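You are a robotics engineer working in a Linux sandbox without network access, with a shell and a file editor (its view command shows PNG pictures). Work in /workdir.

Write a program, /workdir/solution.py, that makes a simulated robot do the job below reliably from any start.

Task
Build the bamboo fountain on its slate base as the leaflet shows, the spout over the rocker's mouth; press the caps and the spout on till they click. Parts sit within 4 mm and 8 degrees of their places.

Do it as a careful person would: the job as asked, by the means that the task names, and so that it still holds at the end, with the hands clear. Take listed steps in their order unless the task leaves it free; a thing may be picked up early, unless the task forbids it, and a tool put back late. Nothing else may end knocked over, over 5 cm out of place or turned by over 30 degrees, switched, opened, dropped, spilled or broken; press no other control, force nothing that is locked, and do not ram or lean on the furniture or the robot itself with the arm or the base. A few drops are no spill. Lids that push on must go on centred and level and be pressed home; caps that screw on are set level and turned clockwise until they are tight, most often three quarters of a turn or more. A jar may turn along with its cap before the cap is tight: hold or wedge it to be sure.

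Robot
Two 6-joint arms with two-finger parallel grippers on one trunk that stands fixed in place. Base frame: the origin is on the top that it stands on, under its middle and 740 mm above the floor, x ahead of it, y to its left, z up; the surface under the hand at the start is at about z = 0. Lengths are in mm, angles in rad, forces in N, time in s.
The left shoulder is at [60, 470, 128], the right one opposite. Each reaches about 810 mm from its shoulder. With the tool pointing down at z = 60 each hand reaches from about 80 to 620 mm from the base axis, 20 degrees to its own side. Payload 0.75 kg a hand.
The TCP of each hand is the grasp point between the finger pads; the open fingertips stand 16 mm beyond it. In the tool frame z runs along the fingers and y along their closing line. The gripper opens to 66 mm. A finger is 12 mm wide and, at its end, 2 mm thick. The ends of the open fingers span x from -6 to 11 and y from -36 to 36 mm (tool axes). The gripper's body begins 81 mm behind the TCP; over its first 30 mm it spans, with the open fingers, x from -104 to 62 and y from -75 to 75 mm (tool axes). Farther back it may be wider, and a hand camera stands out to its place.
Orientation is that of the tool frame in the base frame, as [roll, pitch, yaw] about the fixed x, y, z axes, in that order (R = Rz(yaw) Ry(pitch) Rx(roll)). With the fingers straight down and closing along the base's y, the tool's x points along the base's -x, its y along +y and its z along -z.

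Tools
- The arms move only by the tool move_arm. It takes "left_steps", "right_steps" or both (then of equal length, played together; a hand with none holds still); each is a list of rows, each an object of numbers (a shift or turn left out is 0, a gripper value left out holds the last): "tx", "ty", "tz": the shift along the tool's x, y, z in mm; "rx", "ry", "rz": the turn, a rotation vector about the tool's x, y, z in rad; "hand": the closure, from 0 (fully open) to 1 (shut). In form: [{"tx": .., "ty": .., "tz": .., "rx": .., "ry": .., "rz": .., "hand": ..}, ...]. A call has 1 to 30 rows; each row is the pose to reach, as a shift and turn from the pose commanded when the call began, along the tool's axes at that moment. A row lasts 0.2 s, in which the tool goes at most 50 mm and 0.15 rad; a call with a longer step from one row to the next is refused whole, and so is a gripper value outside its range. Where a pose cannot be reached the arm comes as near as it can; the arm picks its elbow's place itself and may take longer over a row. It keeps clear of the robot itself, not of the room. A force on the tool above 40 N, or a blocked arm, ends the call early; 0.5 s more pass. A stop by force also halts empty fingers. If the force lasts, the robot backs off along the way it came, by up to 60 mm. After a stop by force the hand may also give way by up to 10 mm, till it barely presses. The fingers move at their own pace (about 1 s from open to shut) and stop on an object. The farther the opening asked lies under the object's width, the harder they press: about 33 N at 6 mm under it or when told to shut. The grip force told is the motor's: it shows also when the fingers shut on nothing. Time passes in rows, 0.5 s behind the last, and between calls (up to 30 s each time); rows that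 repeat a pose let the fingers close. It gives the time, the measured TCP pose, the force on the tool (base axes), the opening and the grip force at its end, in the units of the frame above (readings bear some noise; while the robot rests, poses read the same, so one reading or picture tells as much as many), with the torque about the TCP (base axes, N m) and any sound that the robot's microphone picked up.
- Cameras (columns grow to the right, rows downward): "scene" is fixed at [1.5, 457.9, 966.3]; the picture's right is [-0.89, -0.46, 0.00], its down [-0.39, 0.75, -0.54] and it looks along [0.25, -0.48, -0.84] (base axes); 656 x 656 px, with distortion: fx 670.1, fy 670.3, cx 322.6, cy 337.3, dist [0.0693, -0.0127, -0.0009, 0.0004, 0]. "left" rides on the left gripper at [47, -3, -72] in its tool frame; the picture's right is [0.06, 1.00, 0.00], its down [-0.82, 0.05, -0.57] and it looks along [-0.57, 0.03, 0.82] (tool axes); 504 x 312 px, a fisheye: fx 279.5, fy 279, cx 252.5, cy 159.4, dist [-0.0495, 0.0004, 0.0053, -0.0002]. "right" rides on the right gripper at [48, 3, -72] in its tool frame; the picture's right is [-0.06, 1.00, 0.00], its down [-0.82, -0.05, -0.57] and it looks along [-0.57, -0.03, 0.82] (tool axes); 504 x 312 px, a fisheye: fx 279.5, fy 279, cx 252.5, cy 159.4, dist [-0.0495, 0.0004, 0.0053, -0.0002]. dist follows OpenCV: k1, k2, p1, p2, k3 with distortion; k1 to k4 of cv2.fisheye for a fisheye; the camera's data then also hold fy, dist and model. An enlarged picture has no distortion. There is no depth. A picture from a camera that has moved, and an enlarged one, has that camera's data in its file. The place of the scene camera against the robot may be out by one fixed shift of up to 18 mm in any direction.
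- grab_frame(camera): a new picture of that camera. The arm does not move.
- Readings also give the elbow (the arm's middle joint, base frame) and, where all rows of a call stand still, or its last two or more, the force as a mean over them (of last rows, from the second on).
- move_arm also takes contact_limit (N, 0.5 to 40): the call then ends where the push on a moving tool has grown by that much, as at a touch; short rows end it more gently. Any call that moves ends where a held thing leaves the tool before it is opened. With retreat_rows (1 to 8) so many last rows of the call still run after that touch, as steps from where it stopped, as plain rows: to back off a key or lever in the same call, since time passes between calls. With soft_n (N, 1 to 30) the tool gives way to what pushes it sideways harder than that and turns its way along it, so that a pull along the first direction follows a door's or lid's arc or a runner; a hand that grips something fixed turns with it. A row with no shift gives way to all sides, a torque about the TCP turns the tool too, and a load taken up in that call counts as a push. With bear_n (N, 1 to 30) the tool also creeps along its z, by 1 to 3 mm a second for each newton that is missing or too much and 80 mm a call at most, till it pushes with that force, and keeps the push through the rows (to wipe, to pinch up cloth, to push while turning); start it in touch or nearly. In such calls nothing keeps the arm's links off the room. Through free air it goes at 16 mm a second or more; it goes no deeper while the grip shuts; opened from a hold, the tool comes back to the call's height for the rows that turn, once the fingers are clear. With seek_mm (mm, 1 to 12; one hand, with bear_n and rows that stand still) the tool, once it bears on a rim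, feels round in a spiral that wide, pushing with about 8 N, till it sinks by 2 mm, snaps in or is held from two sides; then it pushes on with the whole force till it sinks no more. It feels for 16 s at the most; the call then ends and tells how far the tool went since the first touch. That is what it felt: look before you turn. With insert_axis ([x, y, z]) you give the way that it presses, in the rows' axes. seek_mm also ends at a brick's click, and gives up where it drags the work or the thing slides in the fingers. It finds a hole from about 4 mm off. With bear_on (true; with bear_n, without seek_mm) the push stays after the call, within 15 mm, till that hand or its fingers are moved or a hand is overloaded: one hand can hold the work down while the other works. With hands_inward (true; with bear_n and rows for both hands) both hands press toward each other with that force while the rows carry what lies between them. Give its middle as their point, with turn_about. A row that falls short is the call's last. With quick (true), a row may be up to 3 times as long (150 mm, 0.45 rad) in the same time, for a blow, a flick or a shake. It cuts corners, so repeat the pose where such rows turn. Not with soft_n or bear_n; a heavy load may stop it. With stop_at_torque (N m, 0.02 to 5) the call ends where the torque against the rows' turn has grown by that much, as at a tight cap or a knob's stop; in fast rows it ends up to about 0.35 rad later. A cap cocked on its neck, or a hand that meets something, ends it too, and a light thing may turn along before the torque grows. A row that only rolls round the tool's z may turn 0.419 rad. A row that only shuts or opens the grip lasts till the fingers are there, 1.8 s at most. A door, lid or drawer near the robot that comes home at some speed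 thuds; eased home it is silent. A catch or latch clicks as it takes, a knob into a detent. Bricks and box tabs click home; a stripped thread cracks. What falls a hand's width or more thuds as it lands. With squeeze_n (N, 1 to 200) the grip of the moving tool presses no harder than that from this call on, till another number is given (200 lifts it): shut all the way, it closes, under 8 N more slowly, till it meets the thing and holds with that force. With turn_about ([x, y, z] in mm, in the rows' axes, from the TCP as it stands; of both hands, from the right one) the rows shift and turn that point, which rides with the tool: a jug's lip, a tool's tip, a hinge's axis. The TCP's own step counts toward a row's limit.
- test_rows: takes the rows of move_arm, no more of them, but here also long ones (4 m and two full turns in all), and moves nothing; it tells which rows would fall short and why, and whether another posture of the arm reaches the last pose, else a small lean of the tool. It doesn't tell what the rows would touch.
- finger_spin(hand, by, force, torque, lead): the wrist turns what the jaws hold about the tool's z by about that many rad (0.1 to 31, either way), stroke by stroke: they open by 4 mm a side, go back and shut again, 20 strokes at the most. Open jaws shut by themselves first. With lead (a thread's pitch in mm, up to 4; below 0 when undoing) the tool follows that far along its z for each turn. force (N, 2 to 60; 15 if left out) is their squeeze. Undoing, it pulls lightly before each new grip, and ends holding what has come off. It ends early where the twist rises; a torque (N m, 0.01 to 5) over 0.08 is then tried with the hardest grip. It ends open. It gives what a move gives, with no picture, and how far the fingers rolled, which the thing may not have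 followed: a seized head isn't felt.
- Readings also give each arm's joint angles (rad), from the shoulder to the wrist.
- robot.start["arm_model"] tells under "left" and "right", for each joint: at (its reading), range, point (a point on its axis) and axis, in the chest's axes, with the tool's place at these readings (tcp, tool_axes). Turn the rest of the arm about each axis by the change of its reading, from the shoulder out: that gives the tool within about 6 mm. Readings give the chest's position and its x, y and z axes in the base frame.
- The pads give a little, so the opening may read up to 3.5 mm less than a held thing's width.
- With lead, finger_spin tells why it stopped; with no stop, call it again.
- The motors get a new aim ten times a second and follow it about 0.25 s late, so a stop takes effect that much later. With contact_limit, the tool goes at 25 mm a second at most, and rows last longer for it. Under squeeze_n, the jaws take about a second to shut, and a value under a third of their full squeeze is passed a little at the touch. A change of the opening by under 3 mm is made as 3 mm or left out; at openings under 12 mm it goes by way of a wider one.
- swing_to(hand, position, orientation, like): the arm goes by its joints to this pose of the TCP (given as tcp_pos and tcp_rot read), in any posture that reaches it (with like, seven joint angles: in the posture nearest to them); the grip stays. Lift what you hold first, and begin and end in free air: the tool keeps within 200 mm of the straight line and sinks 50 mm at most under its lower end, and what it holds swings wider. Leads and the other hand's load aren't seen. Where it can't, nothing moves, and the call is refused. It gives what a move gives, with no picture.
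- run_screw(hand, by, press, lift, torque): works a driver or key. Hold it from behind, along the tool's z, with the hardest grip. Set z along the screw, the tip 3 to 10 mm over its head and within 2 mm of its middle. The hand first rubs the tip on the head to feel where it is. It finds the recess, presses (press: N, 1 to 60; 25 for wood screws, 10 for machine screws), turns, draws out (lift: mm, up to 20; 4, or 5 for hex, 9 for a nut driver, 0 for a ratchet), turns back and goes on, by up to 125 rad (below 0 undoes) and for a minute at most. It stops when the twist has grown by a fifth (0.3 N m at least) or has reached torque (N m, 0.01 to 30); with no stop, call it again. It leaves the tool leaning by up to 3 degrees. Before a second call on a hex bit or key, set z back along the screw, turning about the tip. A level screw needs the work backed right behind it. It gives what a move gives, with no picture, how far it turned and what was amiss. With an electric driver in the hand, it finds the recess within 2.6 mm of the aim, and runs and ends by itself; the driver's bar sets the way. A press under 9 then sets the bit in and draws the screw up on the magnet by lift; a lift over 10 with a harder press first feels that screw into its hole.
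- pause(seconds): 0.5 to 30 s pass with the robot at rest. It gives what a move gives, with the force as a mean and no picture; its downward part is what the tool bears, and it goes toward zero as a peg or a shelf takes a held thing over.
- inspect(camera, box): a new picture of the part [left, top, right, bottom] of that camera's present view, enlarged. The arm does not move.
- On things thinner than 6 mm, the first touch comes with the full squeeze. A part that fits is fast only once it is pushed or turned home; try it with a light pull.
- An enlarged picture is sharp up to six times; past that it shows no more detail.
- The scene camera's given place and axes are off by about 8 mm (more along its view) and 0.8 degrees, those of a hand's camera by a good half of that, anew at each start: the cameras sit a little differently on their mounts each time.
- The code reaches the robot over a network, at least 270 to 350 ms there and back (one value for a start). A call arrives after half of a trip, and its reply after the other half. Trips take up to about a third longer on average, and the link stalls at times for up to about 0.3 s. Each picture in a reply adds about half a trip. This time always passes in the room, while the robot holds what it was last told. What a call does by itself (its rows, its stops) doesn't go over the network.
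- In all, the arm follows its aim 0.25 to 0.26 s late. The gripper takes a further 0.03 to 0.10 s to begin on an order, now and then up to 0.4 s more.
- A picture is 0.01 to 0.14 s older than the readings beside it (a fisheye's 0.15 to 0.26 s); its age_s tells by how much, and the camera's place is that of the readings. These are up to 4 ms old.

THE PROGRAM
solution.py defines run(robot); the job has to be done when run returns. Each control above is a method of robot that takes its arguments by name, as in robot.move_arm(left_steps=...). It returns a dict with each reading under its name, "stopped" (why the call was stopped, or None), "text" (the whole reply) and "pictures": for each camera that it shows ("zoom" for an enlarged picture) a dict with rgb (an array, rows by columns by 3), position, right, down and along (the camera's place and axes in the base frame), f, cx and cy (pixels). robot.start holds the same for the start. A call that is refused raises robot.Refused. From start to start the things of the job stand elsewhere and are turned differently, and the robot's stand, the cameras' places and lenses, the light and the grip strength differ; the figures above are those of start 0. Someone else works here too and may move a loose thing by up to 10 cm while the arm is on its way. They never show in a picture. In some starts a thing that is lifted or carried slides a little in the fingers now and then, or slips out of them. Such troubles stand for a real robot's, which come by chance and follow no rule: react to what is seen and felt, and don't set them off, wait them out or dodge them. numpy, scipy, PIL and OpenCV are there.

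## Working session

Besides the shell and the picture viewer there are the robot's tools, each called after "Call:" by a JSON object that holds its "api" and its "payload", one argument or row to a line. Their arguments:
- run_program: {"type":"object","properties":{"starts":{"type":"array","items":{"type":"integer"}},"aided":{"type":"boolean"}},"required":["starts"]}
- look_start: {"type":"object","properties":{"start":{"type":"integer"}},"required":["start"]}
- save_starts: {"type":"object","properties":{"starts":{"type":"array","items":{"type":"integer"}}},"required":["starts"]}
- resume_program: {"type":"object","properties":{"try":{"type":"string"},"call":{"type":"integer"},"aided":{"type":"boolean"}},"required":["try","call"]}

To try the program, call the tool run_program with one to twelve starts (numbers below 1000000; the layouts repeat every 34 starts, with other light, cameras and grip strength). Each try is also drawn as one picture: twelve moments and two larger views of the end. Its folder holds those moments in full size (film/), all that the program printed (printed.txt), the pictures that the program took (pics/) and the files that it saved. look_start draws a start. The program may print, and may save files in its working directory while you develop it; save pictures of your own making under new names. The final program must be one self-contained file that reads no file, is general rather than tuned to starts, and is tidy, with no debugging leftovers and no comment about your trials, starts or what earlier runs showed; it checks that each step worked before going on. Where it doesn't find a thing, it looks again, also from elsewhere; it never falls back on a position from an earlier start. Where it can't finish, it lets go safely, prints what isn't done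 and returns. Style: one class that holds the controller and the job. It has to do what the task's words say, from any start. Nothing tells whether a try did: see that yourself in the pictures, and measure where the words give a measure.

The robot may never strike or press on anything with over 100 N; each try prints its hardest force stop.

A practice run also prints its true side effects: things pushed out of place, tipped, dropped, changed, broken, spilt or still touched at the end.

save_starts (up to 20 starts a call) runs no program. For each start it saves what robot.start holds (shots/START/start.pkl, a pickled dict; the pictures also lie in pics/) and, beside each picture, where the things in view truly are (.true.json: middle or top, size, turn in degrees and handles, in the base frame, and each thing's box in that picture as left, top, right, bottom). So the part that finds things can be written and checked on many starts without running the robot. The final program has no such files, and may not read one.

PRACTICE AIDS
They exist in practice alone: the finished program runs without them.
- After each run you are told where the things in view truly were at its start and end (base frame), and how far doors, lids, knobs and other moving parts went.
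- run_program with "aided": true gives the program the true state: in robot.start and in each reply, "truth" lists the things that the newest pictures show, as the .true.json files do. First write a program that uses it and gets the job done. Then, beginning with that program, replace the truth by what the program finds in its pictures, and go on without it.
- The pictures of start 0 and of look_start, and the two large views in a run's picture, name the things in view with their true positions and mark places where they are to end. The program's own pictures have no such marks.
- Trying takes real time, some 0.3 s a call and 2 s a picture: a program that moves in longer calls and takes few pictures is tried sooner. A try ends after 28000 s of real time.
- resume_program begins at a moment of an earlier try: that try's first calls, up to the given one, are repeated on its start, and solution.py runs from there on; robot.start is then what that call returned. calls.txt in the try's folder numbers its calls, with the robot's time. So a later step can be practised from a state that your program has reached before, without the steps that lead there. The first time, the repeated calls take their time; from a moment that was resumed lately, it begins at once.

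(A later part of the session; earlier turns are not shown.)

View /workdir/tmp/a.png

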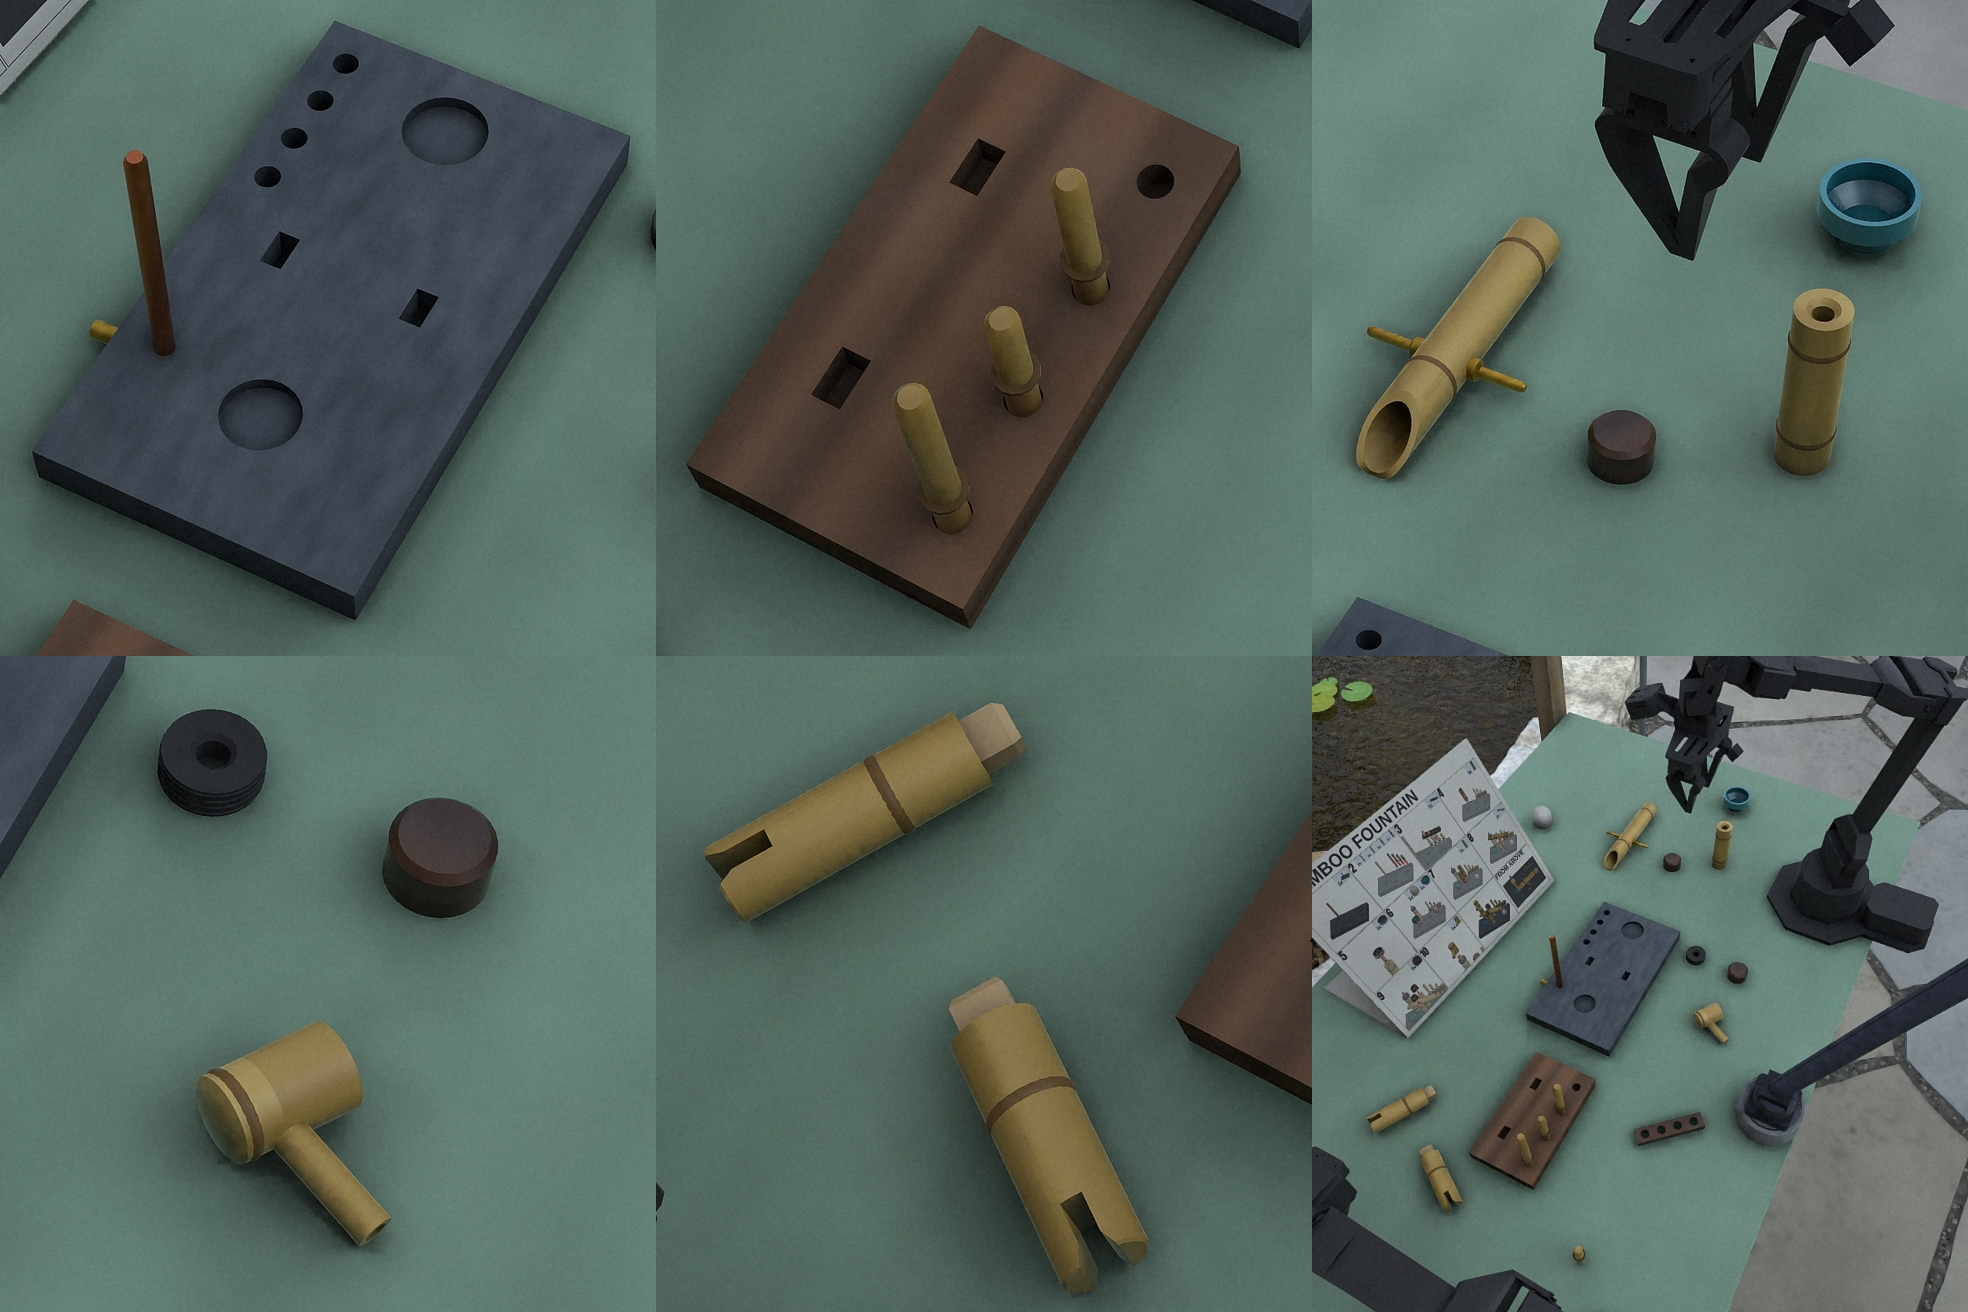

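View /workdir/tmp/b.png

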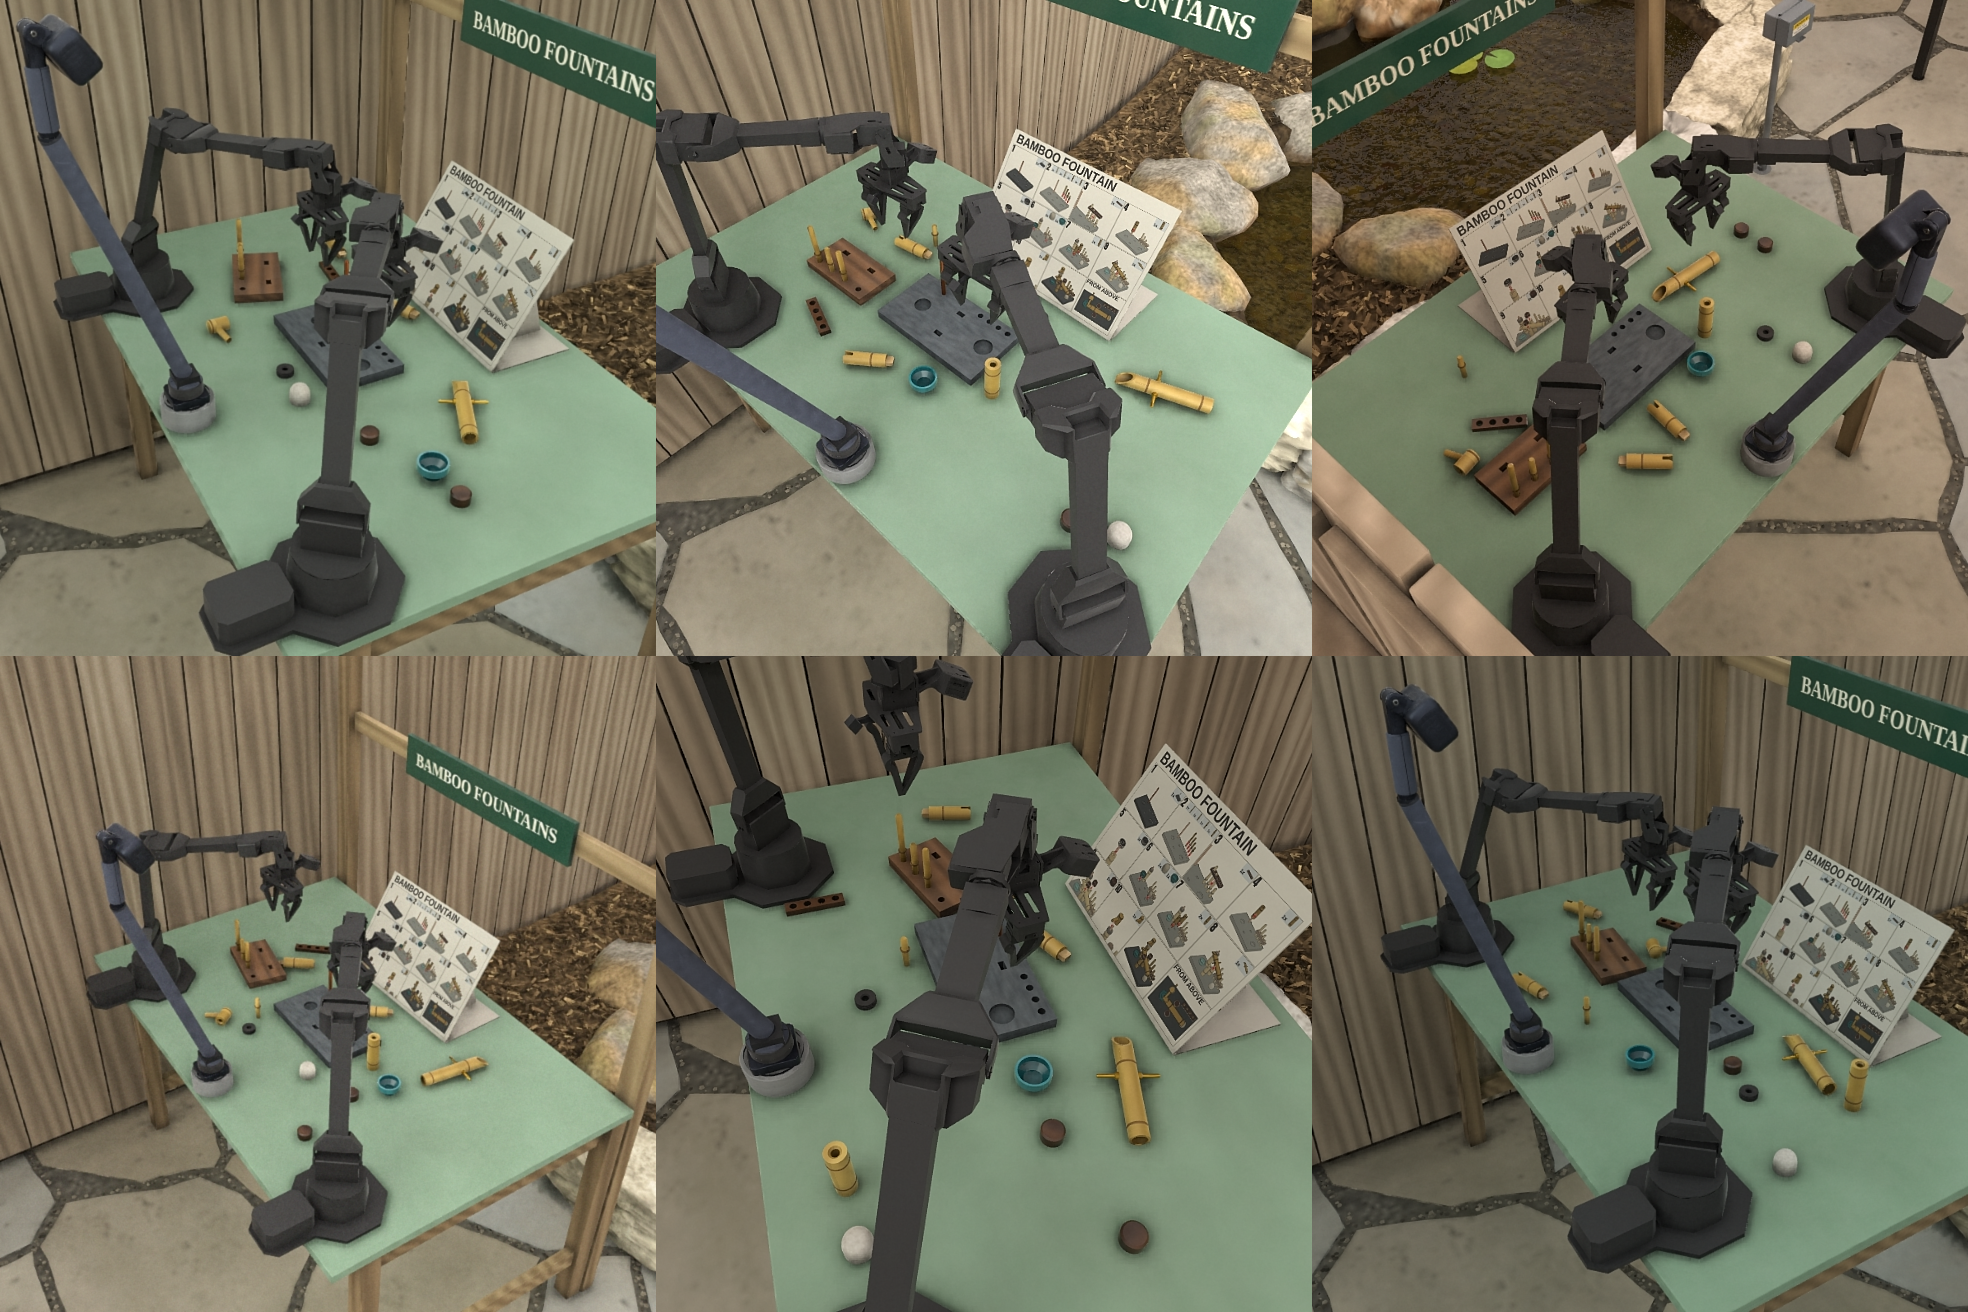

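```bash
cd /workdir; python3 - <<'E'
import json, pickle, numpy as np, collections
T=collections.defaultdict(list)
for s in range(20):
    d={}
    for c in ('scene','left','right'):
        for t in json.load(open(f'shots/{s}/pics/000_{c}.true.json'))['things']:
            d[(t['name'],tuple(t['centre']))]=t
    for t in d.values(): T[t['name']].append((s,t))
    p=pickle.load(open(f'shots/{s}/start.pkl','rb'))
    c=p['pictures']['scene']
    print(s,len(d),c['position'],c['f'],p['left_tcp_pos'],p['right_tcp_pos'],p['arm_model']['left']['point'][1],p['chest position'][2],p['pictures']['left']['f'],p['pictures']['left']['rgb'].shape)
for n,l in T.items():
    print(n,set(tuple(t['size']) for s,t in l))
    print('  ',' '.join(f"{s}:({t['centre'][0]:.0f},{t['centre'][1]:.0f},{t['centre'][2]:.0f}|{t['yaw']:.0f},{t['tilt']})" for s,t in l))
E
python3 -c "
import numpy,scipy,cv2,sys;print(sys.version,numpy.__version__,scipy.__version__,cv2.__version__)"; pip list 2>/dev/null | head -40
```

```text
0 16 [  1.5 457.9 966.3] 670.1 [394.4, 468.1, 201.9] [285.3, -307.0, 306.3] [60.0, 470.0, 0.0] 127.9 279.5 (312, 504, 3)
1 16 [ -359.5 -1278.6  1054.9] 885.3 [331.3, 119.9, 213.3] [329.3, -121.7, 213.1] [60.0, 470.0, 0.0] 127.9 279.5 (312, 504, 3)
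2 16 [-210.9 -493.1  941.6] 556.6 [355.0, 220.3, 213.9] [275.8, -80.2, 253.6] [60.0, 470.0, 0.0] 128.0 279.5 (312, 504, 3)
3 16 [-418.4  826.6 1471. ] 885.3 [337.8, 100.7, 212.8] [359.2, -211.1, 213.9] [60.0, 470.0, 0.0] 127.9 279.5 (312, 504, 3)
4 16 [ -629.1 -1492.7  1513.8] 885.3 [344.3, 237.0, 259.7] [336.4, -100.3, 213.4] [60.0, 470.0, 0.0] 128.1 279.5 (312, 504, 3)
5 16 [ 111.3 -629.7  845.4] 656.3 [268.5, 231.7, 317.2] [346.9, -48.7, 211.8] [60.0, 470.0, 0.0] 128.0 279.5 (312, 504, 3)
6 16 [ -503.3 -1279.3  1084.2] 885.3 [333.3, 114.8, 213.4] [288.6, -204.7, 313.6] [60.0, 470.0, 0.0] 127.8 279.5 (312, 504, 3)
7 16 [  77.8 -624.8  892.6] 594.3 [340.8, 86.8, 212.8] [368.6, -194.2, 213.8] [60.0, 470.0, 0.0] 127.9 279.5 (312, 504, 3)
8 16 [-336.7 -832.8 1521.2] 885.3 [275.8, 222.3, 297.1] [346.0, -57.6, 212.2] [60.0, 470.0, 0.0] 128.1 279.5 (312, 504, 3)
9 16 [-329.8  684.7 1161.9] 859.4 [347.1, 60.6, 212.1] [349.3, -279.5, 249.5] [60.0, 470.0, 0.0] 128.2 279.5 (312, 504, 3)
10 16 [ -449.5 -1641.4  1361.9] 885.3 [305.3, 180.4, 259.6] [346.8, -49.6, 211.8] [60.0, 470.0, 0.0] 128.1 279.5 (312, 504, 3)
11 16 [ -492.3 -1576.1  1539. ] 885.3 [324.4, 139.1, 213.3] [316.5, -156.5, 273.1] [60.0, 470.0, 0.0] 128.0 279.5 (312, 504, 3)
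12 16 [-378.6  882.8 1489.9] 885.3 [319.4, 148.3, 213.5] [329.9, -120.9, 213.1] [60.0, 470.0, 0.0] 128.0 279.5 (312, 504, 3)
13 16 [-267.1 -806.   994.1] 825.2 [310.1, 282.6, 341.0] [287.1, -13.5, 211.8] [60.0, 470.0, 0.0] 128.1 279.5 (312, 504, 3)
14 16 [-251.2 -928.3 1053.3] 766.5 [336.1, 104.8, 212.8] [383.9, -240.8, 214.0] [60.0, 470.0, 0.0] 128.0 279.5 (312, 504, 3)
15 16 [ -42.9 -133.2 1081.4] 454.8 [332.4, 118.1, 213.8] [314.5, -159.3, 213.1] [60.0, 470.0, 0.0] 128.0 279.5 (312, 504, 3)
16 16 [ -639.1 -1524.9  1502.8] 885.3 [277.5, 80.6, 273.3] [326.2, -131.6, 213.0] [60.0, 470.0, 0.0] 128.0 279.5 (312, 504, 3)
17 16 [-124.4  542.5  978.7] 510.8 [339.4, 96.0, 254.2] [384.8, -257.5, 214.0] [60.0, 470.0, 0.0] 127.9 279.5 (312, 504, 3)
18 16 [ -599.3 -1577.9  1450.8] 885.3 [366.1, 200.8, 213.5] [339.0, -93.1, 212.7] [60.0, 470.0, 0.0] 128.2 279.5 (312, 504, 3)
19 16 [-414.2 -896.9  835.7] 751.9 [339.9, 93.7, 212.3] [394.0, -469.3, 205.5] [60.0, 470.0, 0.0] 128.0 279.5 (312, 504, 3)
catch bowl {(56.0, 56.0, 30.0)}
   0:(314,-642,15|52,0) 1:(322,-335,15|59,0) 2:(208,12,15|-74,0) 3:(225,-72,15|-178,0) 4:(350,-255,15|118,0) 5:(356,-143,15|7,0) 6:(177,-131,15|-5,0) 7:(117,-104,15|11,0) 8:(203,-168,15|116,0) 9:(318,-387,15|-98,0) 10:(510,-40,15|-29,0) 11:(429,-204,15|107,0) 12:(387,-412,15|-21,0) 13:(495,-35,15|93,0) 14:(285,-166,15|-88,0) 15:(442,-92,15|-79,0) 16:(231,-350,15|93,0) 17:(420,-292,15|-4,0) 18:(276,-423,15|-25,0) 19:(267,-296,15|-102,0)
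knocking stone {(40.0, 38.0, 36.0)}
   0:(656,-410,18|152,0) 1:(205,-50,18|-3,0) 2:(209,-449,18|26,0) 3:(89,-241,18|40,0) 4:(212,-101,18|81,0) 5:(58,-302,18|133,0) 6:(246,-490,18|-96,0) 7:(306,-407,18|51,0) 8:(279,-58,18|-34,0) 9:(195,-96,18|-57,0) 10:(338,-180,18|-50,0) 11:(202,71,18|-152,0) 12:(520,-374,18|-73,0) 13:(438,-339,18|176,0) 14:(277,-329,18|-105,0) 15:(199,-411,18|-51,0) 16:(284,-232,18|9,0) 17:(193,-220,18|51,0) 18:(320,-280,18|-143,0) 19:(376,-102,18|163,0)
forked post {(28.0, 28.0, 103.0)}
   0:(509,248,14|151,90) 0:(395,312,14|-121,90) 1:(538,450,14|174,90) 1:(532,138,14|-155,90) 2:(474,314,14|-172,90) 2:(172,136,14|-144,90) 3:(158,173,14|-49,90) 3:(184,75,14|83,90) 4:(486,4,14|-130,90) 4:(425,308,14|52,90) 5:(482,110,14|-157,90) 5:(424,530,14|72,90) 6:(359,449,14|-151,90) 6:(103,208,14|-166,90) 7:(360,114,36|1,90) 7:(499,160,14|-153,90) 8:(224,376,14|19,90) 8:(519,528,14|-13,90) 9:(268,455,14|129,90) 9:(444,247,14|-23,90) 10:(187,72,14|4,90) 10:(128,216,14|-11,90) 11:(555,293,14|-75,90) 11:(182,156,14|92,90) 12:(433,344,14|177,90) 12:(198,90,14|-45,90) 13:(520,312,14|148,90) 13:(515,127,14|20,90) 14:(346,526,14|-154,90) 14:(151,246,14|-18,90) 15:(103,180,14|-52,90) 15:(273,482,52|-130,0) 16:(107,62,14|-77,90) 16:(88,226,14|-75,90) 17:(525,215,14|-144,90) 17:(459,444,14|4,90) 18:(271,449,14|82,90) 18:(506,264,14|117,90) 19:(399,462,14|99,90) 19:(177,212,52|-100,0)
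bamboo rocker {(185.0, 94.0, 29.0)}
   0:(470,-446,15|-91,0) 1:(467,-215,15|-117,0) 2:(511,-357,15|-71,0) 3:(411,-244,15|-97,0) 4:(525,-295,15|173,0) 5:(487,-200,15|-108,0) 6:(459,-292,15|-104,0) 7:(483,-308,15|-92,0) 8:(493,-233,15|97,0) 9:(535,-397,15|83,0) 10:(452,-223,15|-104,0) 11:(490,-339,15|-165,0) 12:(460,-208,15|-90,0) 13:(479,-204,15|10,0) 14:(426,-227,15|-90,0) 15:(379,-246,15|95,0) 16:(390,-240,15|-97,0) 17:(445,-442,15|179,0) 18:(439,-340,15|-90,0) 19:(464,-258,15|-88,0)
bamboo column {(30.0, 29.0, 100.0)}
   0:(279,-469,50|-143,0) 1:(276,-103,50|-158,0) 2:(286,-103,50|41,0) 3:(282,-154,50|179,0) 4:(367,-164,50|39,0) 5:(58,-216,50|-69,0) 6:(452,-428,50|32,0) 7:(401,-352,50|93,0) 8:(416,-77,50|44,0) 9:(195,-202,50|98,0) 10:(255,-99,50|-165,0) 11:(508,-113,50|-59,0) 12:(289,-185,50|17,0) 13:(318,-247,50|105,0) 14:(100,-76,50|154,0) 15:(58,-313,50|-48,0) 16:(305,-410,50|180,0) 17:(71,-285,50|-91,0) 18:(158,-339,50|38,0) 19:(94,-346,50|43,0)
corded collar {(35.0, 33.0, 13.0)}
   0:(226,-233,7|105,0) 1:(217,43,7|17,0) 2:(506,-55,7|-75,0) 3:(181,-236,7|92,0) 4:(171,129,7|4,0) 5:(150,88,7|-57,0) 6:(306,-309,7|20,0) 7:(291,-236,7|-89,0) 8:(289,-384,7|-63,0) 9:(375,-250,7|131,0) 10:(284,-266,7|118,0) 11:(321,-176,7|-17,0) 12:(209,-64,7|175,0) 13:(228,39,7|-7,0) 14:(453,-456,7|134,0) 15:(425,-401,7|-25,0) 16:(205,-161,7|154,0) 17:(167,-379,7|-68,0) 18:(179,55,7|-132,0) 19:(227,-407,7|-136,0)
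short cane {(17.0, 17.0, 66.0)}
   0:(155,319,33|85,0) 2:(526,291,33|-20,0) 3:(578,267,33|-154,0) 4:(219,163,33|60,0) 5:(236,148,33|156,0) 6:(153,43,33|110,0) 7:(215,85,33|-176,0) 8:(584,445,33|161,0) 9:(119,317,33|-26,0) 10:(527,305,33|160,0) 11:(446,281,33|166,0) 12:(253,-105,33|-13,0) 13:(144,161,33|-78,0) 14:(471,184,33|-130,0) 15:(466,307,33|-143,0) 16:(437,460,33|-62,0) 17:(172,24,33|-80,0) 18:(146,-9,33|-16,0) 19:(502,287,33|116,0)
medium cane {(17.0, 17.0, 84.0)}
   0:(285,193,48|-90,0) 1:(284,438,48|-110,0) 2:(285,393,48|-90,0) 3:(285,343,48|-90,0) 4:(301,399,48|-101,0) 5:(310,355,48|-74,0) 6:(278,264,48|-96,0) 7:(285,293,48|-90,0) 8:(285,443,48|-90,0) 9:(300,291,48|-94,0) 10:(294,384,48|-87,0) 11:(256,425,48|-102,0) 12:(281,405,48|-89,0) 13:(261,482,48|-94,0) 14:(235,343,48|-90,0) 15:(211,340,48|-88,0) 16:(248,309,48|-78,0) 17:(182,274,48|-102,0) 18:(199,328,48|-82,0) 19:(235,393,48|-90,0)
long cane {(17.0, 17.0, 102.0)}
   0:(285,147,57|-90,0) 1:(268,394,57|-110,0) 2:(285,347,57|-90,0) 3:(285,297,57|-90,0) 4:(292,354,57|-101,0) 5:(322,310,57|-74,0) 6:(273,219,57|-96,0) 7:(285,247,57|-90,0) 8:(285,397,57|-90,0) 9:(296,245,57|-94,0) 10:(297,339,57|-87,0) 11:(247,380,57|-102,0) 12:(282,359,57|-89,0) 13:(258,436,57|-94,0) 14:(235,297,57|-90,0) 15:(212,294,57|-88,0) 16:(257,264,57|-78,0) 17:(172,229,57|-102,0) 18:(205,282,57|-82,0) 19:(235,347,57|-90,0)
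longest cane {(17.0, 17.0, 120.0)}
   0:(285,239,66|-90,0) 1:(300,481,66|-110,0) 2:(285,439,66|-90,0) 3:(285,389,66|-90,0) 4:(310,444,66|-101,0) 5:(297,399,66|-74,0) 6:(283,310,66|-96,0) 7:(285,339,66|-90,0) 8:(285,489,66|-90,0) 9:(304,337,66|-94,0) 10:(292,430,66|-87,0) 11:(265,470,66|-102,0) 12:(280,451,66|-89,0) 13:(265,528,66|-94,0) 14:(235,389,66|-90,0) 15:(209,386,66|-88,0) 16:(238,354,66|-78,0) 17:(192,319,66|-102,0) 18:(193,374,66|-82,0) 19:(241,433,66|-84,10)
fence rail {(108.0, 24.0, 12.0)}
   0:(127,92,6|42,0) 1:(475,349,6|83,0) 2:(179,316,6|69,0) 3:(435,298,6|48,0) 4:(509,351,6|-42,0) 5:(111,344,6|178,0) 6:(524,272,6|-64,0) 7:(146,313,6|97,0) 8:(497,253,6|77,0) 9:(215,159,6|-101,0) 10:(438,436,6|-106,0) 11:(468,407,6|-124,0) 12:(74,328,6|-172,0) 13:(585,509,6|-86,0) 14:(460,297,6|-160,0) 15:(358,399,6|-103,0) 16:(437,255,6|-131,0) 17:(325,468,6|140,0) 18:(377,250,6|117,0) 19:(102,338,6|15,0)
post cap {(36.0, 36.0, 21.0)}
   0:(362,-422,11|83,0) 0:(143,-229,11|39,0) 1:(330,-408,11|-2,0) 1:(270,-207,11|-159,0) 2:(177,-375,11|-120,0) 2:(333,-320,11|1,0) 3:(411,-447,11|-34,0) 3:(340,-445,11|121,0) 4:(100,-271,11|129,0) 4:(261,-225,11|82,0) 5:(349,-237,11|160,0) 5:(389,-402,11|-114,0) 6:(326,-230,11|11,0) 6:(168,-363,11|-85,0) 7:(366,-302,11|-177,0) 7:(172,-278,11|139,0) 8:(172,114,11|-31,0) 8:(195,-39,11|165,0) 9:(247,-468,11|120,0) 9:(278,-266,11|170,0) 10:(122,-13,11|88,0) 10:(131,-151,11|-99,0) 11:(247,-346,11|150,0) 11:(310,-326,11|70,0) 12:(141,-40,11|-155,0) 12:(222,-216,11|-69,0) 13:(221,-137,11|25,0) 13:(311,-332,11|109,0) 14:(196,-193,11|101,0) 14:(102,-287,11|-116,0) 15:(300,-385,11|-97,0) 15:(214,-162,11|-101,0) 16:(142,-95,11|-59,0) 16:(156,-362,11|143,0) 17:(293,-319,11|54,0) 17:(184,-147,11|-140,0) 18:(125,-88,11|86,0) 18:(199,-164,11|35,0) 19:(150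,-20,11|-85,0) 19:(34,-91,11|168,0)
bamboo spout {(30.0, 69.0, 43.0)}
   0:(138,-108,12|146,90) 1:(153,226,12|-89,90) 2:(479,476,12|-122,90) 3:(429,406,12|8,90) 4:(123,217,12|128,90) 5:(474,279,12|-99,90) 6:(434,198,12|-20,90) 7:(399,472,12|138,90) 8:(465,409,12|-81,90) 9:(481,384,12|-46,90) 10:(513,77,12|41,90) 11:(562,430,12|7,90) 12:(513,352,12|8,90) 13:(499,394,12|94,90) 14:(457,87,12|-112,90) 15:(374,239,12|-139,90) 16:(459,91,12|135,90) 17:(485,-109,12|-16,90) 18:(497,355,12|86,90) 19:(394,311,12|-179,90)
slate base {(280.0, 174.0, 159.0)}
   0:(357,-120,80|-90,0) 1:(357,80,80|-90,0) 2:(357,80,80|-90,0) 3:(357,30,80|-90,0) 4:(357,30,80|-90,0) 5:(357,80,80|-90,0) 7:(357,-20,80|-90,0) 8:(357,130,80|-90,0) 9:(357,-20,80|-90,0) 10:(357,80,80|-90,0) 11:(357,80,80|-90,0) 12:(357,80,80|-90,0) 13:(357,130,80|-90,0) 14:(307,30,80|-90,0) 15:(307,30,80|-90,0) 16:(307,30,80|-90,0) 17:(357,-20,80|-90,0) 18:(307,30,80|-90,0) 19:(307,80,80|-90,0)
bamboo holder {(190.0, 110.0, 22.0)}
   1:(309,404,11|-110,0) 6:(310,238,11|-96,0)
3.13.15 (main, Aug  5 2026, 12:25:43) [GCC 15.3.0] 2.3.5 1.16.1 4.12.0
```

```bash
cd /workdir; cat > solution.py <<'E'
import numpy as np, pickle, time, os
from scipy.spatial.transform import Rotation as Ro
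def run(robot):
    s=robot.start
    print(os.cpu_count(), os.getcwd())
    t=time.time()
    a=np.random.rand(1000,1000); 
    for i in range(20): np.sin(a)
    print('cpu',time.time()-t)
    def T(name,**k):
        t=time.time(); r=getattr(robot,name)(**k); print(name,'%.2f'%(time.time()-t),r.get('time_s'),list(r['pictures']),r.get('right_tcp_pos'),r.get('right_tcp_rot'),r.get('right_force'),r['stopped']); return r
    r=T('move_arm',right_steps=[dict(ty=20*i,tz=10*i,tx=-1*i) for i in range(1,11)])
    print(r['text'], r.keys())
    r=T('pause',seconds=1); print(r['text'])
    r=T('grab_frame',camera='right'); print(r['text'],r.keys())
    for b in ([0,0,504,312],[96,0,408,312],[152,0,352,200],[202,50,302,150]):
        r=T('inspect',camera='right',box=b); print(r['text'],{k:v for k,v in r['pictures']['zoom'].items() if k!='rgb'}, r['pictures']['zoom']['rgb'].shape)
    for d in (1,1,1,1,1,1,1,1,-1,-1,-1,-1,-1,-1,-1,-1):
        T('move_arm',right_steps=[dict(ty=d)])
    for d in (1,1,1,1,1,1,1,1,-1,-1,-1,-1,-1,-1,-1,-1):
        T('move_arm',right_steps=[dict(tx=d)])
    for d in (1,1,1,1,1,1,1,1,-1,-1,-1,-1,-1,-1,-1,-1):
        T('move_arm',right_steps=[dict(tz=2*d)])
    r=T('move_arm',right_steps=[dict(hand=1)])
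    print(r['text'])
    r=T('inspect',camera='right',box=[152,0,352,200])
    r=T('test_rows',right_steps=[dict(tx=-600)]); print(r)
E
```

```text
(no output)
```

Call:
{"api": "run_program", "payload": {
  "starts": [0]
}}

```text
start 0: the program ran to its end; ended at 62 s after 58 calls; force stops 0; side effects: none; picture: runs/003_start0/film.png
truly, at the start (base frame, mm): catch bowl middle [314.0, -642.0, 15.0], turned 52.0 degrees; knocking stone middle [656.0, -410.0, 18.0], turned 152.0 degrees; forked post middle [509.0, 248.0, 14.0], turned 151.0 degrees; forked post middle [395.0, 312.0, 14.0], turned -121.0 degrees; bamboo rocker middle [470.0, -446.0, 15.0], turned -91.0 degrees; bamboo column middle [279.0, -469.0, 50.0], turned -143.0 degrees; corded collar middle [226.0, -233.0, 7.0], turned 105.0 degrees; short cane middle [155.0, 319.0, 33.0], turned 85.0 degrees; medium cane middle [285.0, 193.0, 48.0], turned -90.0 degrees; long cane middle [285.0, 147.0, 57.0], turned -90.0 degrees; longest cane middle [285.0, 239.0, 66.0], turned -90.0 degrees; fence rail middle [127.0, 92.0, 6.0], turned 42.0 degrees; post cap middle [362.0, -422.0, 11.0], turned 83.0 degrees; post cap middle [143.0, -229.0, 11.0], turned 39.0 degrees; bamboo spout middle [138.0, -108.0, 12.0], turned 146.0 degrees; slate base middle [357.0, -120.0, 80.0], turned -90.0 degrees
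truly, at the end (base frame, mm): catch bowl middle [314.0, -642.0, 15.0], turned 52.0 degrees; knocking stone middle [656.0, -410.0, 18.0], turned 152.0 degrees; forked post middle [509.0, 248.0, 14.0], turned 151.0 degrees; forked post middle [395.0, 312.0, 14.0], turned -121.0 degrees; bamboo column middle [279.0, -469.0, 50.0], turned -143.0 degrees; corded collar middle [226.0, -233.0, 7.0], turned 105.0 degrees; short cane middle [155.0, 319.0, 33.0], turned 85.0 degrees; medium cane middle [285.0, 193.0, 48.0], turned -90.0 degrees; long cane middle [285.0, 147.0, 57.0], turned -90.0 degrees; longest cane middle [285.0, 239.0, 66.0], turned -90.0 degrees; fence rail middle [127.0, 92.0, 6.0], turned 42.0 degrees; post cap middle [362.0, -422.0, 11.0], turned 83.0 degrees; post cap middle [143.0, -229.0, 11.0], turned 39.0 degrees; bamboo spout middle [138.0, -108.0, 12.0], turned 146.0 degrees; slate base middle [357.0, -120.0, 80.0], turned -90.0 degrees; bamboo holder middle [320.0, 170.0, 11.0], turned -90.0 degrees
6.3, 195.4] [-3.121, -0.012, -3.14] [2.5, 5.3, 3.8] None
move_arm 0.51 47.1 [] [292.2, -106.2, 194.1] [-3.121, -0.012, -3.14] [2.0, 4.6, 4.1] None
move_arm 0.50 48.1 [] [292.1, -106.2, 192.1] [-3.121, -0.01, -3.14] [3.2, 5.9, 3.2] None
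move_arm 0.82 49.2 [] [292.1, -106.6, 189.8] [-3.119, -0.012, -3.14] [2.5, 6.1, 2.7] None
move_arm 0.53 50.3 [] [292.3, -106.4, 187.4] [-3.12, -0.012, -3.14] [2.0, 4.5, 3.3] None
move_arm 0.50 51.3 [] [292.2, -106.6, 187.4] [-3.119, -0.012, -3.14] [0.8, 2.0, 0.7] None
move_arm 0.52 52.4 [] [291.1, -107.9, 187.4] [-3.114, -0.016, -3.14] [-2.4, -3.1, -4.1] None
move_arm 0.50 53.5 [] [290.8, -108.7, 188.3] [-3.11, -0.019, -3.14] [-3.9, -5.9, -4.2] None
move_arm 0.94 54.6 [] [290.8, -108.7, 190.3] [-3.108, -0.019, -3.14] [-4.4, -4.6, -5.0] None
move_arm 0.48 55.7 [] [291.0, -108.4, 193.0] [-3.11, -0.017, -3.14] [-4.9, -5.6, -3.5] None
move_arm 0.52 56.8 [] [291.1, -108.4, 194.3] [-3.11, -0.017, -3.14] [-4.4, -5.9, -4.6] None
move_arm 0.53 57.9 [] [291.1, -108.1, 195.9] [-3.11, -0.017, -3.14] [-4.9, -5.1, -5.2] None
move_arm 0.50 59.0 [] [291.3, -108.2, 198.1] [-3.11, -0.017, -3.14] [-4.6, -5.3, -4.5] None
move_arm 1.13 60.8 [] [291.4, -108.7, 198.8] [-3.108, -0.019, -3.136] [-4.9, -5.8, -4.6] None
time_s: 60.8
left_tcp_pos: [394.3, 468.2, 201.9]
left_tcp_rot: [3.14, -0.019, -3.142]
left_force: [0.4, 0.8, 1.1]
left_mean force: [0.7, 0.36, 0.37]
left_moment: [-0.01, 0.03, -0.04]
left_opening: 65.9
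left_finger_force: 0.1
left_joint angles: [0.007, -0.066, 0.0, 1.737, -0.002, 1.492, 0.005]
left_elbow: [100.0, 469.8, 431.0]
right_tcp_pos: [291.4, -108.7, 198.8]
right_tcp_rot: [-3.108, -0.019, -3.136]
right_force: [-4.9, -5.8, -4.6]
right_mean force: [-4.83, -5.95, -4.94]
right_moment: [0.03, -0.09, -0.06]
right_opening: 0.0
right_finger_force: 23.6
right_joint angles: [1.002, 0.267, 0.0, 1.314, 0.0, 1.597, 0.995]
right_elbow: [133.9, -355.1, 401.9]
right joints allow a turn about the tool's z of: [1.92, -4.014]
chest position: [-0.0, -0.0, 127.9]
chest axes: [[1.0, 0.0, 0.0], [0.0, 1.0, 0.0], [0.0, 0.0, 1.0]]
inspect 0.70 None ['zoom'] None None None None
test_rows 0.30 None [] None None None None
{'stopped': None, 'text': 'right hand would fall short: row 1 (row 1: the arm is stretched; short by 438.0 mm and 0.0 rad; no clear posture reaches the last pose from here)', 'right hand would fall short': 'row 1 (row 1: the arm is stretched; short by 438.0 mm and 0.0 rad; no clear posture reaches the last pose from here)', 'pictures': {}}
```

```bash
cd /workdir; cat runs/002_start0/printed.txt; ls runs/002_start0/pics | grep png
```

```text
cat: runs/002_start0/printed.txt: No such file or directory
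ls: cannot access 'runs/002_start0/pics': No such file or directory
```

```bash
cd /workdir; grep -v '^left_' runs/003_start0/printed.txt | head -90 | cut -c1-400; ls runs/003_start0/pics | grep png; python3 - <<'E'
import cv2, numpy as np,glob
fs=sorted(glob.glob('runs/003_start0/pics/*.png'))[3:]
ims=[cv2.imread(f) for f in fs]
print([i.shape for i in ims])
H=max(i.shape[0] for i in ims);W=max(i.shape[1] for i in ims)
ims=[cv2.copyMakeBorder(i,0,H-i.shape[0],0,W-i.shape[1],0) for i in ims]
cv2.imwrite('tmp/a.png',np.vstack([np.hstack(ims[:3]),np.hstack(ims[3:6])]))
E
```

```text
2 /workdir/runs/003_start0
cpu 0.21793103218078613
move_arm 1.42 2.9 [] [291.3, -112.3, 199.6] [-3.114, -0.016, -3.142] [-5.0, -8.1, -3.2] None
time_s: 2.9
right_tcp_pos: [291.3, -112.3, 199.6]
right_tcp_rot: [-3.114, -0.016, -3.142]
right_force: [-5.0, -8.1, -3.2]
right_moment: [-0.12, 0.05, 0.08]
right_opening: 65.9
right_finger_force: 0.1
right_joint angles: [0.997, 0.253, 0.0, 1.333, -0.002, 1.59, 0.997]
right_elbow: [131.9, -359.0, 404.0]
right joints allow a turn about the tool's z of: [1.92, -4.014]
chest position: [-0.0, -0.0, 127.9]
chest axes: [[1.0, 0.0, 0.0], [0.0, 1.0, 0.0], [0.0, 0.0, 1.0]] dict_keys(['stopped', 'text', 'time_s', 'left_tcp_pos', 'left_tcp_rot', 'left_force', 'left_moment', 'left_opening', 'left_finger_force', 'left_joint angles', 'left_elbow', 'right_tcp_pos', 'right_tcp_rot', 'right_force', 'right_moment', 'right_opening', 'right_finger_force', 'right_joint angles', 'right_elbow', "right joints allow a 
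pause 0.83 4.8 [] [291.6, -111.8, 199.7] [-3.114, -0.016, 3.14] [-5.4, -8.4, -3.1] None
time_s: 4.8
right_tcp_pos: [291.6, -111.8, 199.7]
right_tcp_rot: [-3.114, -0.016, 3.14]
right_force: [-5.4, -8.4, -3.1]
right_mean force: [-4.97, -8.94, -3.85]
right_moment: [-0.09, 0.05, 0.07]
right_opening: 65.9
right_finger_force: 0.0
right_joint angles: [0.997, 0.255, 0.0, 1.33, -0.002, 1.59, 0.998]
right_elbow: [132.0, -358.0, 403.0]
chest position: [-0.0, -0.0, 127.9]
chest axes: [[1.0, 0.0, 0.0], [0.0, 1.0, 0.0], [0.0, 0.0, 1.0]]
grab_frame 0.95 None ['right'] None None None None
taken dict_keys(['stopped', 'text', 'taken', 'pictures'])
inspect 1.03 None ['zoom'] None None None None
0.42 times; it has an f, cx and cy of its own {'position': array([ 245.2, -107.1,  273.7]), 'right': array([ 0.06  ,  0.9978, -0.0285]), 'down': array([ 0.8254, -0.0335,  0.5636]), 'along': array([ 0.5614, -0.0573, -0.8255]), 'f': 117.5, 'cx': 251.8, 'cy': 251.8, 'age_s': 0.217} (504, 504, 3)
inspect 0.70 None ['zoom'] None None None None
1.19 times; it has an f, cx and cy of its own {'position': array([ 245.2, -107.1,  273.7]), 'right': array([ 0.06  ,  0.9978, -0.0285]), 'down': array([ 0.8254, -0.0335,  0.5636]), 'along': array([ 0.5614, -0.0573, -0.8255]), 'f': 333.2, 'cx': 252.9, 'cy': 259.3, 'age_s': 0.204} (504, 504, 3)
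inspect 0.75 None ['zoom'] None None None None
2.06 times; it has an f, cx and cy of its own {'position': array([ 245.2, -107.1,  273.7]), 'right': array([ 0.06  ,  0.9978, -0.0285]), 'down': array([ 0.8254, -0.0335,  0.5636]), 'along': array([ 0.5614, -0.0573, -0.8255]), 'f': 575.6, 'cx': 253.3, 'cy': 408.7, 'age_s': 0.224} (504, 504, 3)
inspect 0.71 None ['zoom'] None None None None
4.64 times; it has an f, cx and cy of its own {'position': array([ 245.2, -107.1,  273.7]), 'right': array([ 0.06  ,  0.9978, -0.0285]), 'down': array([ 0.8254, -0.0335,  0.5636]), 'along': array([ 0.5614, -0.0573, -0.8255]), 'f': 1296.3, 'cx': 254.3, 'cy': 547.6, 'age_s': 0.224} (504, 504, 3)
move_arm 0.58 8.4 [] [292.8, -110.0, 200.4] [-3.117, -0.014, 3.14] [-5.2, -9.1, -4.3] None
move_arm 0.52 9.5 [] [293.5, -108.7, 200.7] [-3.115, -0.014, 3.14] [-4.7, -8.4, -3.8] None
move_arm 0.50 10.6 [] [294.2, -107.5, 200.1] [-3.115, -0.014, 3.14] [-5.3, -9.8, -5.0] None
move_arm 0.83 11.7 [] [294.8, -106.7, 200.7] [-3.117, -0.014, 3.14] [-5.2, -9.3, -4.7] None
move_arm 0.53 12.8 [] [295.3, -105.9, 201.1] [-3.117, -0.014, 3.14] [-5.3, -9.8, -4.5] None
move_arm 0.50 13.8 [] [295.4, -105.0, 201.6] [-3.117, -0.014, 3.138] [-4.8, -8.7, -4.0] None
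move_arm 0.50 14.9 [] [295.3, -104.9, 201.6] [-3.117, -0.014, 3.138] [-4.2, -9.0, -4.4] None
move_arm 0.51 16.0 [] [295.0, -103.9, 202.0] [-3.117, -0.014, 3.14] [-4.8, -9.7, -4.3] None
move_arm 0.88 17.1 [] [295.0, -103.9, 202.0] [-3.117, -0.014, 3.14] [-5.0, -9.9, -4.0] None
move_arm 0.52 18.2 [] [295.1, -103.8, 202.0] [-3.117, -0.014, 3.14] [-0.8, -1.0, 0.7] None
move_arm 0.47 19.2 [] [295.1, -103.8, 202.0] [-3.117, -0.014, 3.14] [1.0, -1.2, 0.6] None
move_arm 0.51 20.3 [] [295.3, -103.5, 201.9] [-3.119, -0.012, 3.14] [2.2, 5.3, 2.8] None
move_arm 0.49 21.4 [] [295.0, -103.8, 200.1] [-3.115, -0.014, 3.14] [4.0, 7.6, 3.9] None
move_arm 0.87 22.4 [] [294.9, -104.2, 199.7] [-3.114, -0.016, 3.14] [5.1, 8.9, 3.6] None
move_arm 0.48 23.4 [] [294.8, -104.3, 199.5] [-3.114, -0.016, 3.14] [5.8, 8.1, 2.9] None
move_arm 0.49 24.5 [] [294.3, -105.0, 197.7] [-3.11, -0.018, 3.138] [6.3, 10.3, 1.9] None
move_arm 0.48 25.6 [] [294.2, -105.4, 196.7] [-3.11, -0.018, 3.138] [5.7, 10.8, 4.3] None
move_arm 0.50 26.6 [] [293.4, -106.7, 196.9] [-3.11, -0.019, 3.138] [6.4, 10.0, 3.0] None
move_arm 0.86 27.7 [] [293.4, -106.8, 196.9] [-3.11, -0.019, 3.138] [6.6, 10.1, 3.1] None
move_arm 0.47 28.7 [] [293.3, -106.9, 197.0] [-3.11, -0.019, 3.138] [6.5, 9.2, 3.4] None
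move_arm 0.50 29.8 [] [292.5, -106.8, 197.3] [-3.11, -0.019, 3.14] [7.6, 10.2, 3.6] None
move_arm 0.52 30.9 [] [291.3, -107.4, 197.4] [-3.11, -0.019, 3.138] [6.9, 9.0, 3.0] None
move_arm 0.49 31.9 [] [290.7, -107.5, 197.5] [-3.11, -0.019, 3.138] [7.2, 9.1, 3.6] None
move_arm 0.86 33.0 [] [289.7, -107.7, 196.9] [-3.11, -0.018, 3.14] [7.5, 9.3, 2.2] None
move_arm 0.49 34.1 [] [289.5, -107.9, 196.9] [-3.108, -0.019, 3.14] [2.7, 3.9, -0.6] None
move_arm 0.51 35.1 [] [289.5, -107.9, 197.0] [-3.108, -0.019, 3.14] [1.8, 4.2, 0.3] None
move_arm 0.51 36.2 [] [289.5, -107.9, 197.0] [-3.108, -0.019, 3.14] [-1.0, 0.5, -2.4] None
move_arm 0.50 37.3 [] [289.5, -107.8, 197.0] [-3.108, -0.019, 3.14] [-0.9, -1.2, -3.2] None
move_arm 0.82 38.4 [] [289.4, -107.9, 197.0] [-3.108, -0.019, 3.14] [-3.4, -4.7, -4.8] None
move_arm 0.50 39.5 [] [289.4, -107.9, 197.0] [-3.108, -0.019, 3.14] [-3.0, -4.2, -4.6] None
move_arm 0.54 40.6 [] [289.4, -107.9, 197.2] [-3.109, -0.019, -3.14] [-4.2, -4.5, -4.1] None
move_arm 0.55 41.8 [] [289.9, -108.3, 197.2] [-3.109, -0.019, 3.141] [-4.1, -4.1, -4.6] None
move_arm 0.52 42.8 [] [290.2, -108.0, 198.6] [-3.11, -0.019, 3.141] [-0.7, -1.8, -0.7] None
move_arm 0.88 43.9 [] [291.7, -107.1, 198.6] [-3.115, -0.014, -3.14] [0.5, 3.9, 2.0] None
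move_arm 0.50 44.9 [] [292.5, -106.0, 198.2] [-3.122, -0.01, -3.14] [2.8, 4.9, 4.1] None
move_arm 0.50 46.0 [] [292.2, -106.3, 195.4] [-3.121, -0.012, -3.14] [2.5, 5.3, 3.8] None
move_arm 0.51 47.1 [] [292.2, -106.2, 194.1] [-3.121, -0.012, -3.14] [2.0, 4.6, 4.1] None
move_arm 0.50 48.1 [] [292.1, -106.2, 192.1] [-3.121, -0.01, -3.14] [3.2, 5.9, 3.2] None
move_arm 0.82 49.2 [] [292.1, -106.6, 189.8] [-3.119, -0.012, -3.14] [2.5, 6.1, 2.7] None
move_arm 0.53 50.3 [] [292.3, -106.4, 187.4] [-3.12, -0.012, -3.14] [2.0, 4.5, 3.3] None
move_arm 0.50 51.3 [] [292.2, -106.6, 187.4] [-3.119, -0.012, -3.14] [0.8, 2.0, 0.7] None
move_arm 0.52 52.4 [] [291.1, -107.9, 187.4] [-3.114, -0.016, -3.14] [-2.4, -3.1, -4.1] None
move_arm 0.50 53.5 [] [290.8, -108.7, 188.3] [-3.11, -0.019, -3.14] [-3.9, -5.9, -4.2] None
move_arm 0.94 54.6 [] [290.8, -108.7, 190.3] [-3.108, -0.019, -3.14] [-4.4, -4.6, -5.0] None
move_arm 0.48 55.7 [] [291.0, -108.4, 193.0] [-3.11, -0.017, -3.14] [-4.9, -5.6, -3.5] None
move_arm 0.52 56.8 [] [291.1, -108.4, 194.3] [-3.11, -0.017, -3.14] [-4.4, -5.9, -4.6] None
move_arm 0.53 57.9 [] [291.1, -108.1, 195.9] [-3.11, -0.017, -3.14] [-4.9, -5.1, -5.2] None
move_arm 0.50 59.0 [] [291.3, -108.2, 198.1] [-3.11, -0.017, -3.14] [-4.6, -5.3, -4.5] None
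move_arm 1.13 60.8 [] [291.4, -108.7, 198.8] [-3.108, -0.019, -3.136] [-4.9, -5.8, -4.6] None
time_s: 60.8
right_tcp_pos: [291.4, -108.7, 198.8]
right_tcp_rot: [-3.108, -0.019, -3.136]
000_left.png
000_right.png
000_scene.png
003_right.png
005_zoom.png
006_zoom.png
007_zoom.png
008_zoom.png
068_zoom.png
[(312, 504, 3), (504, 504, 3), (504, 504, 3), (504, 504, 3), (504, 504, 3), (504, 504, 3)]
```

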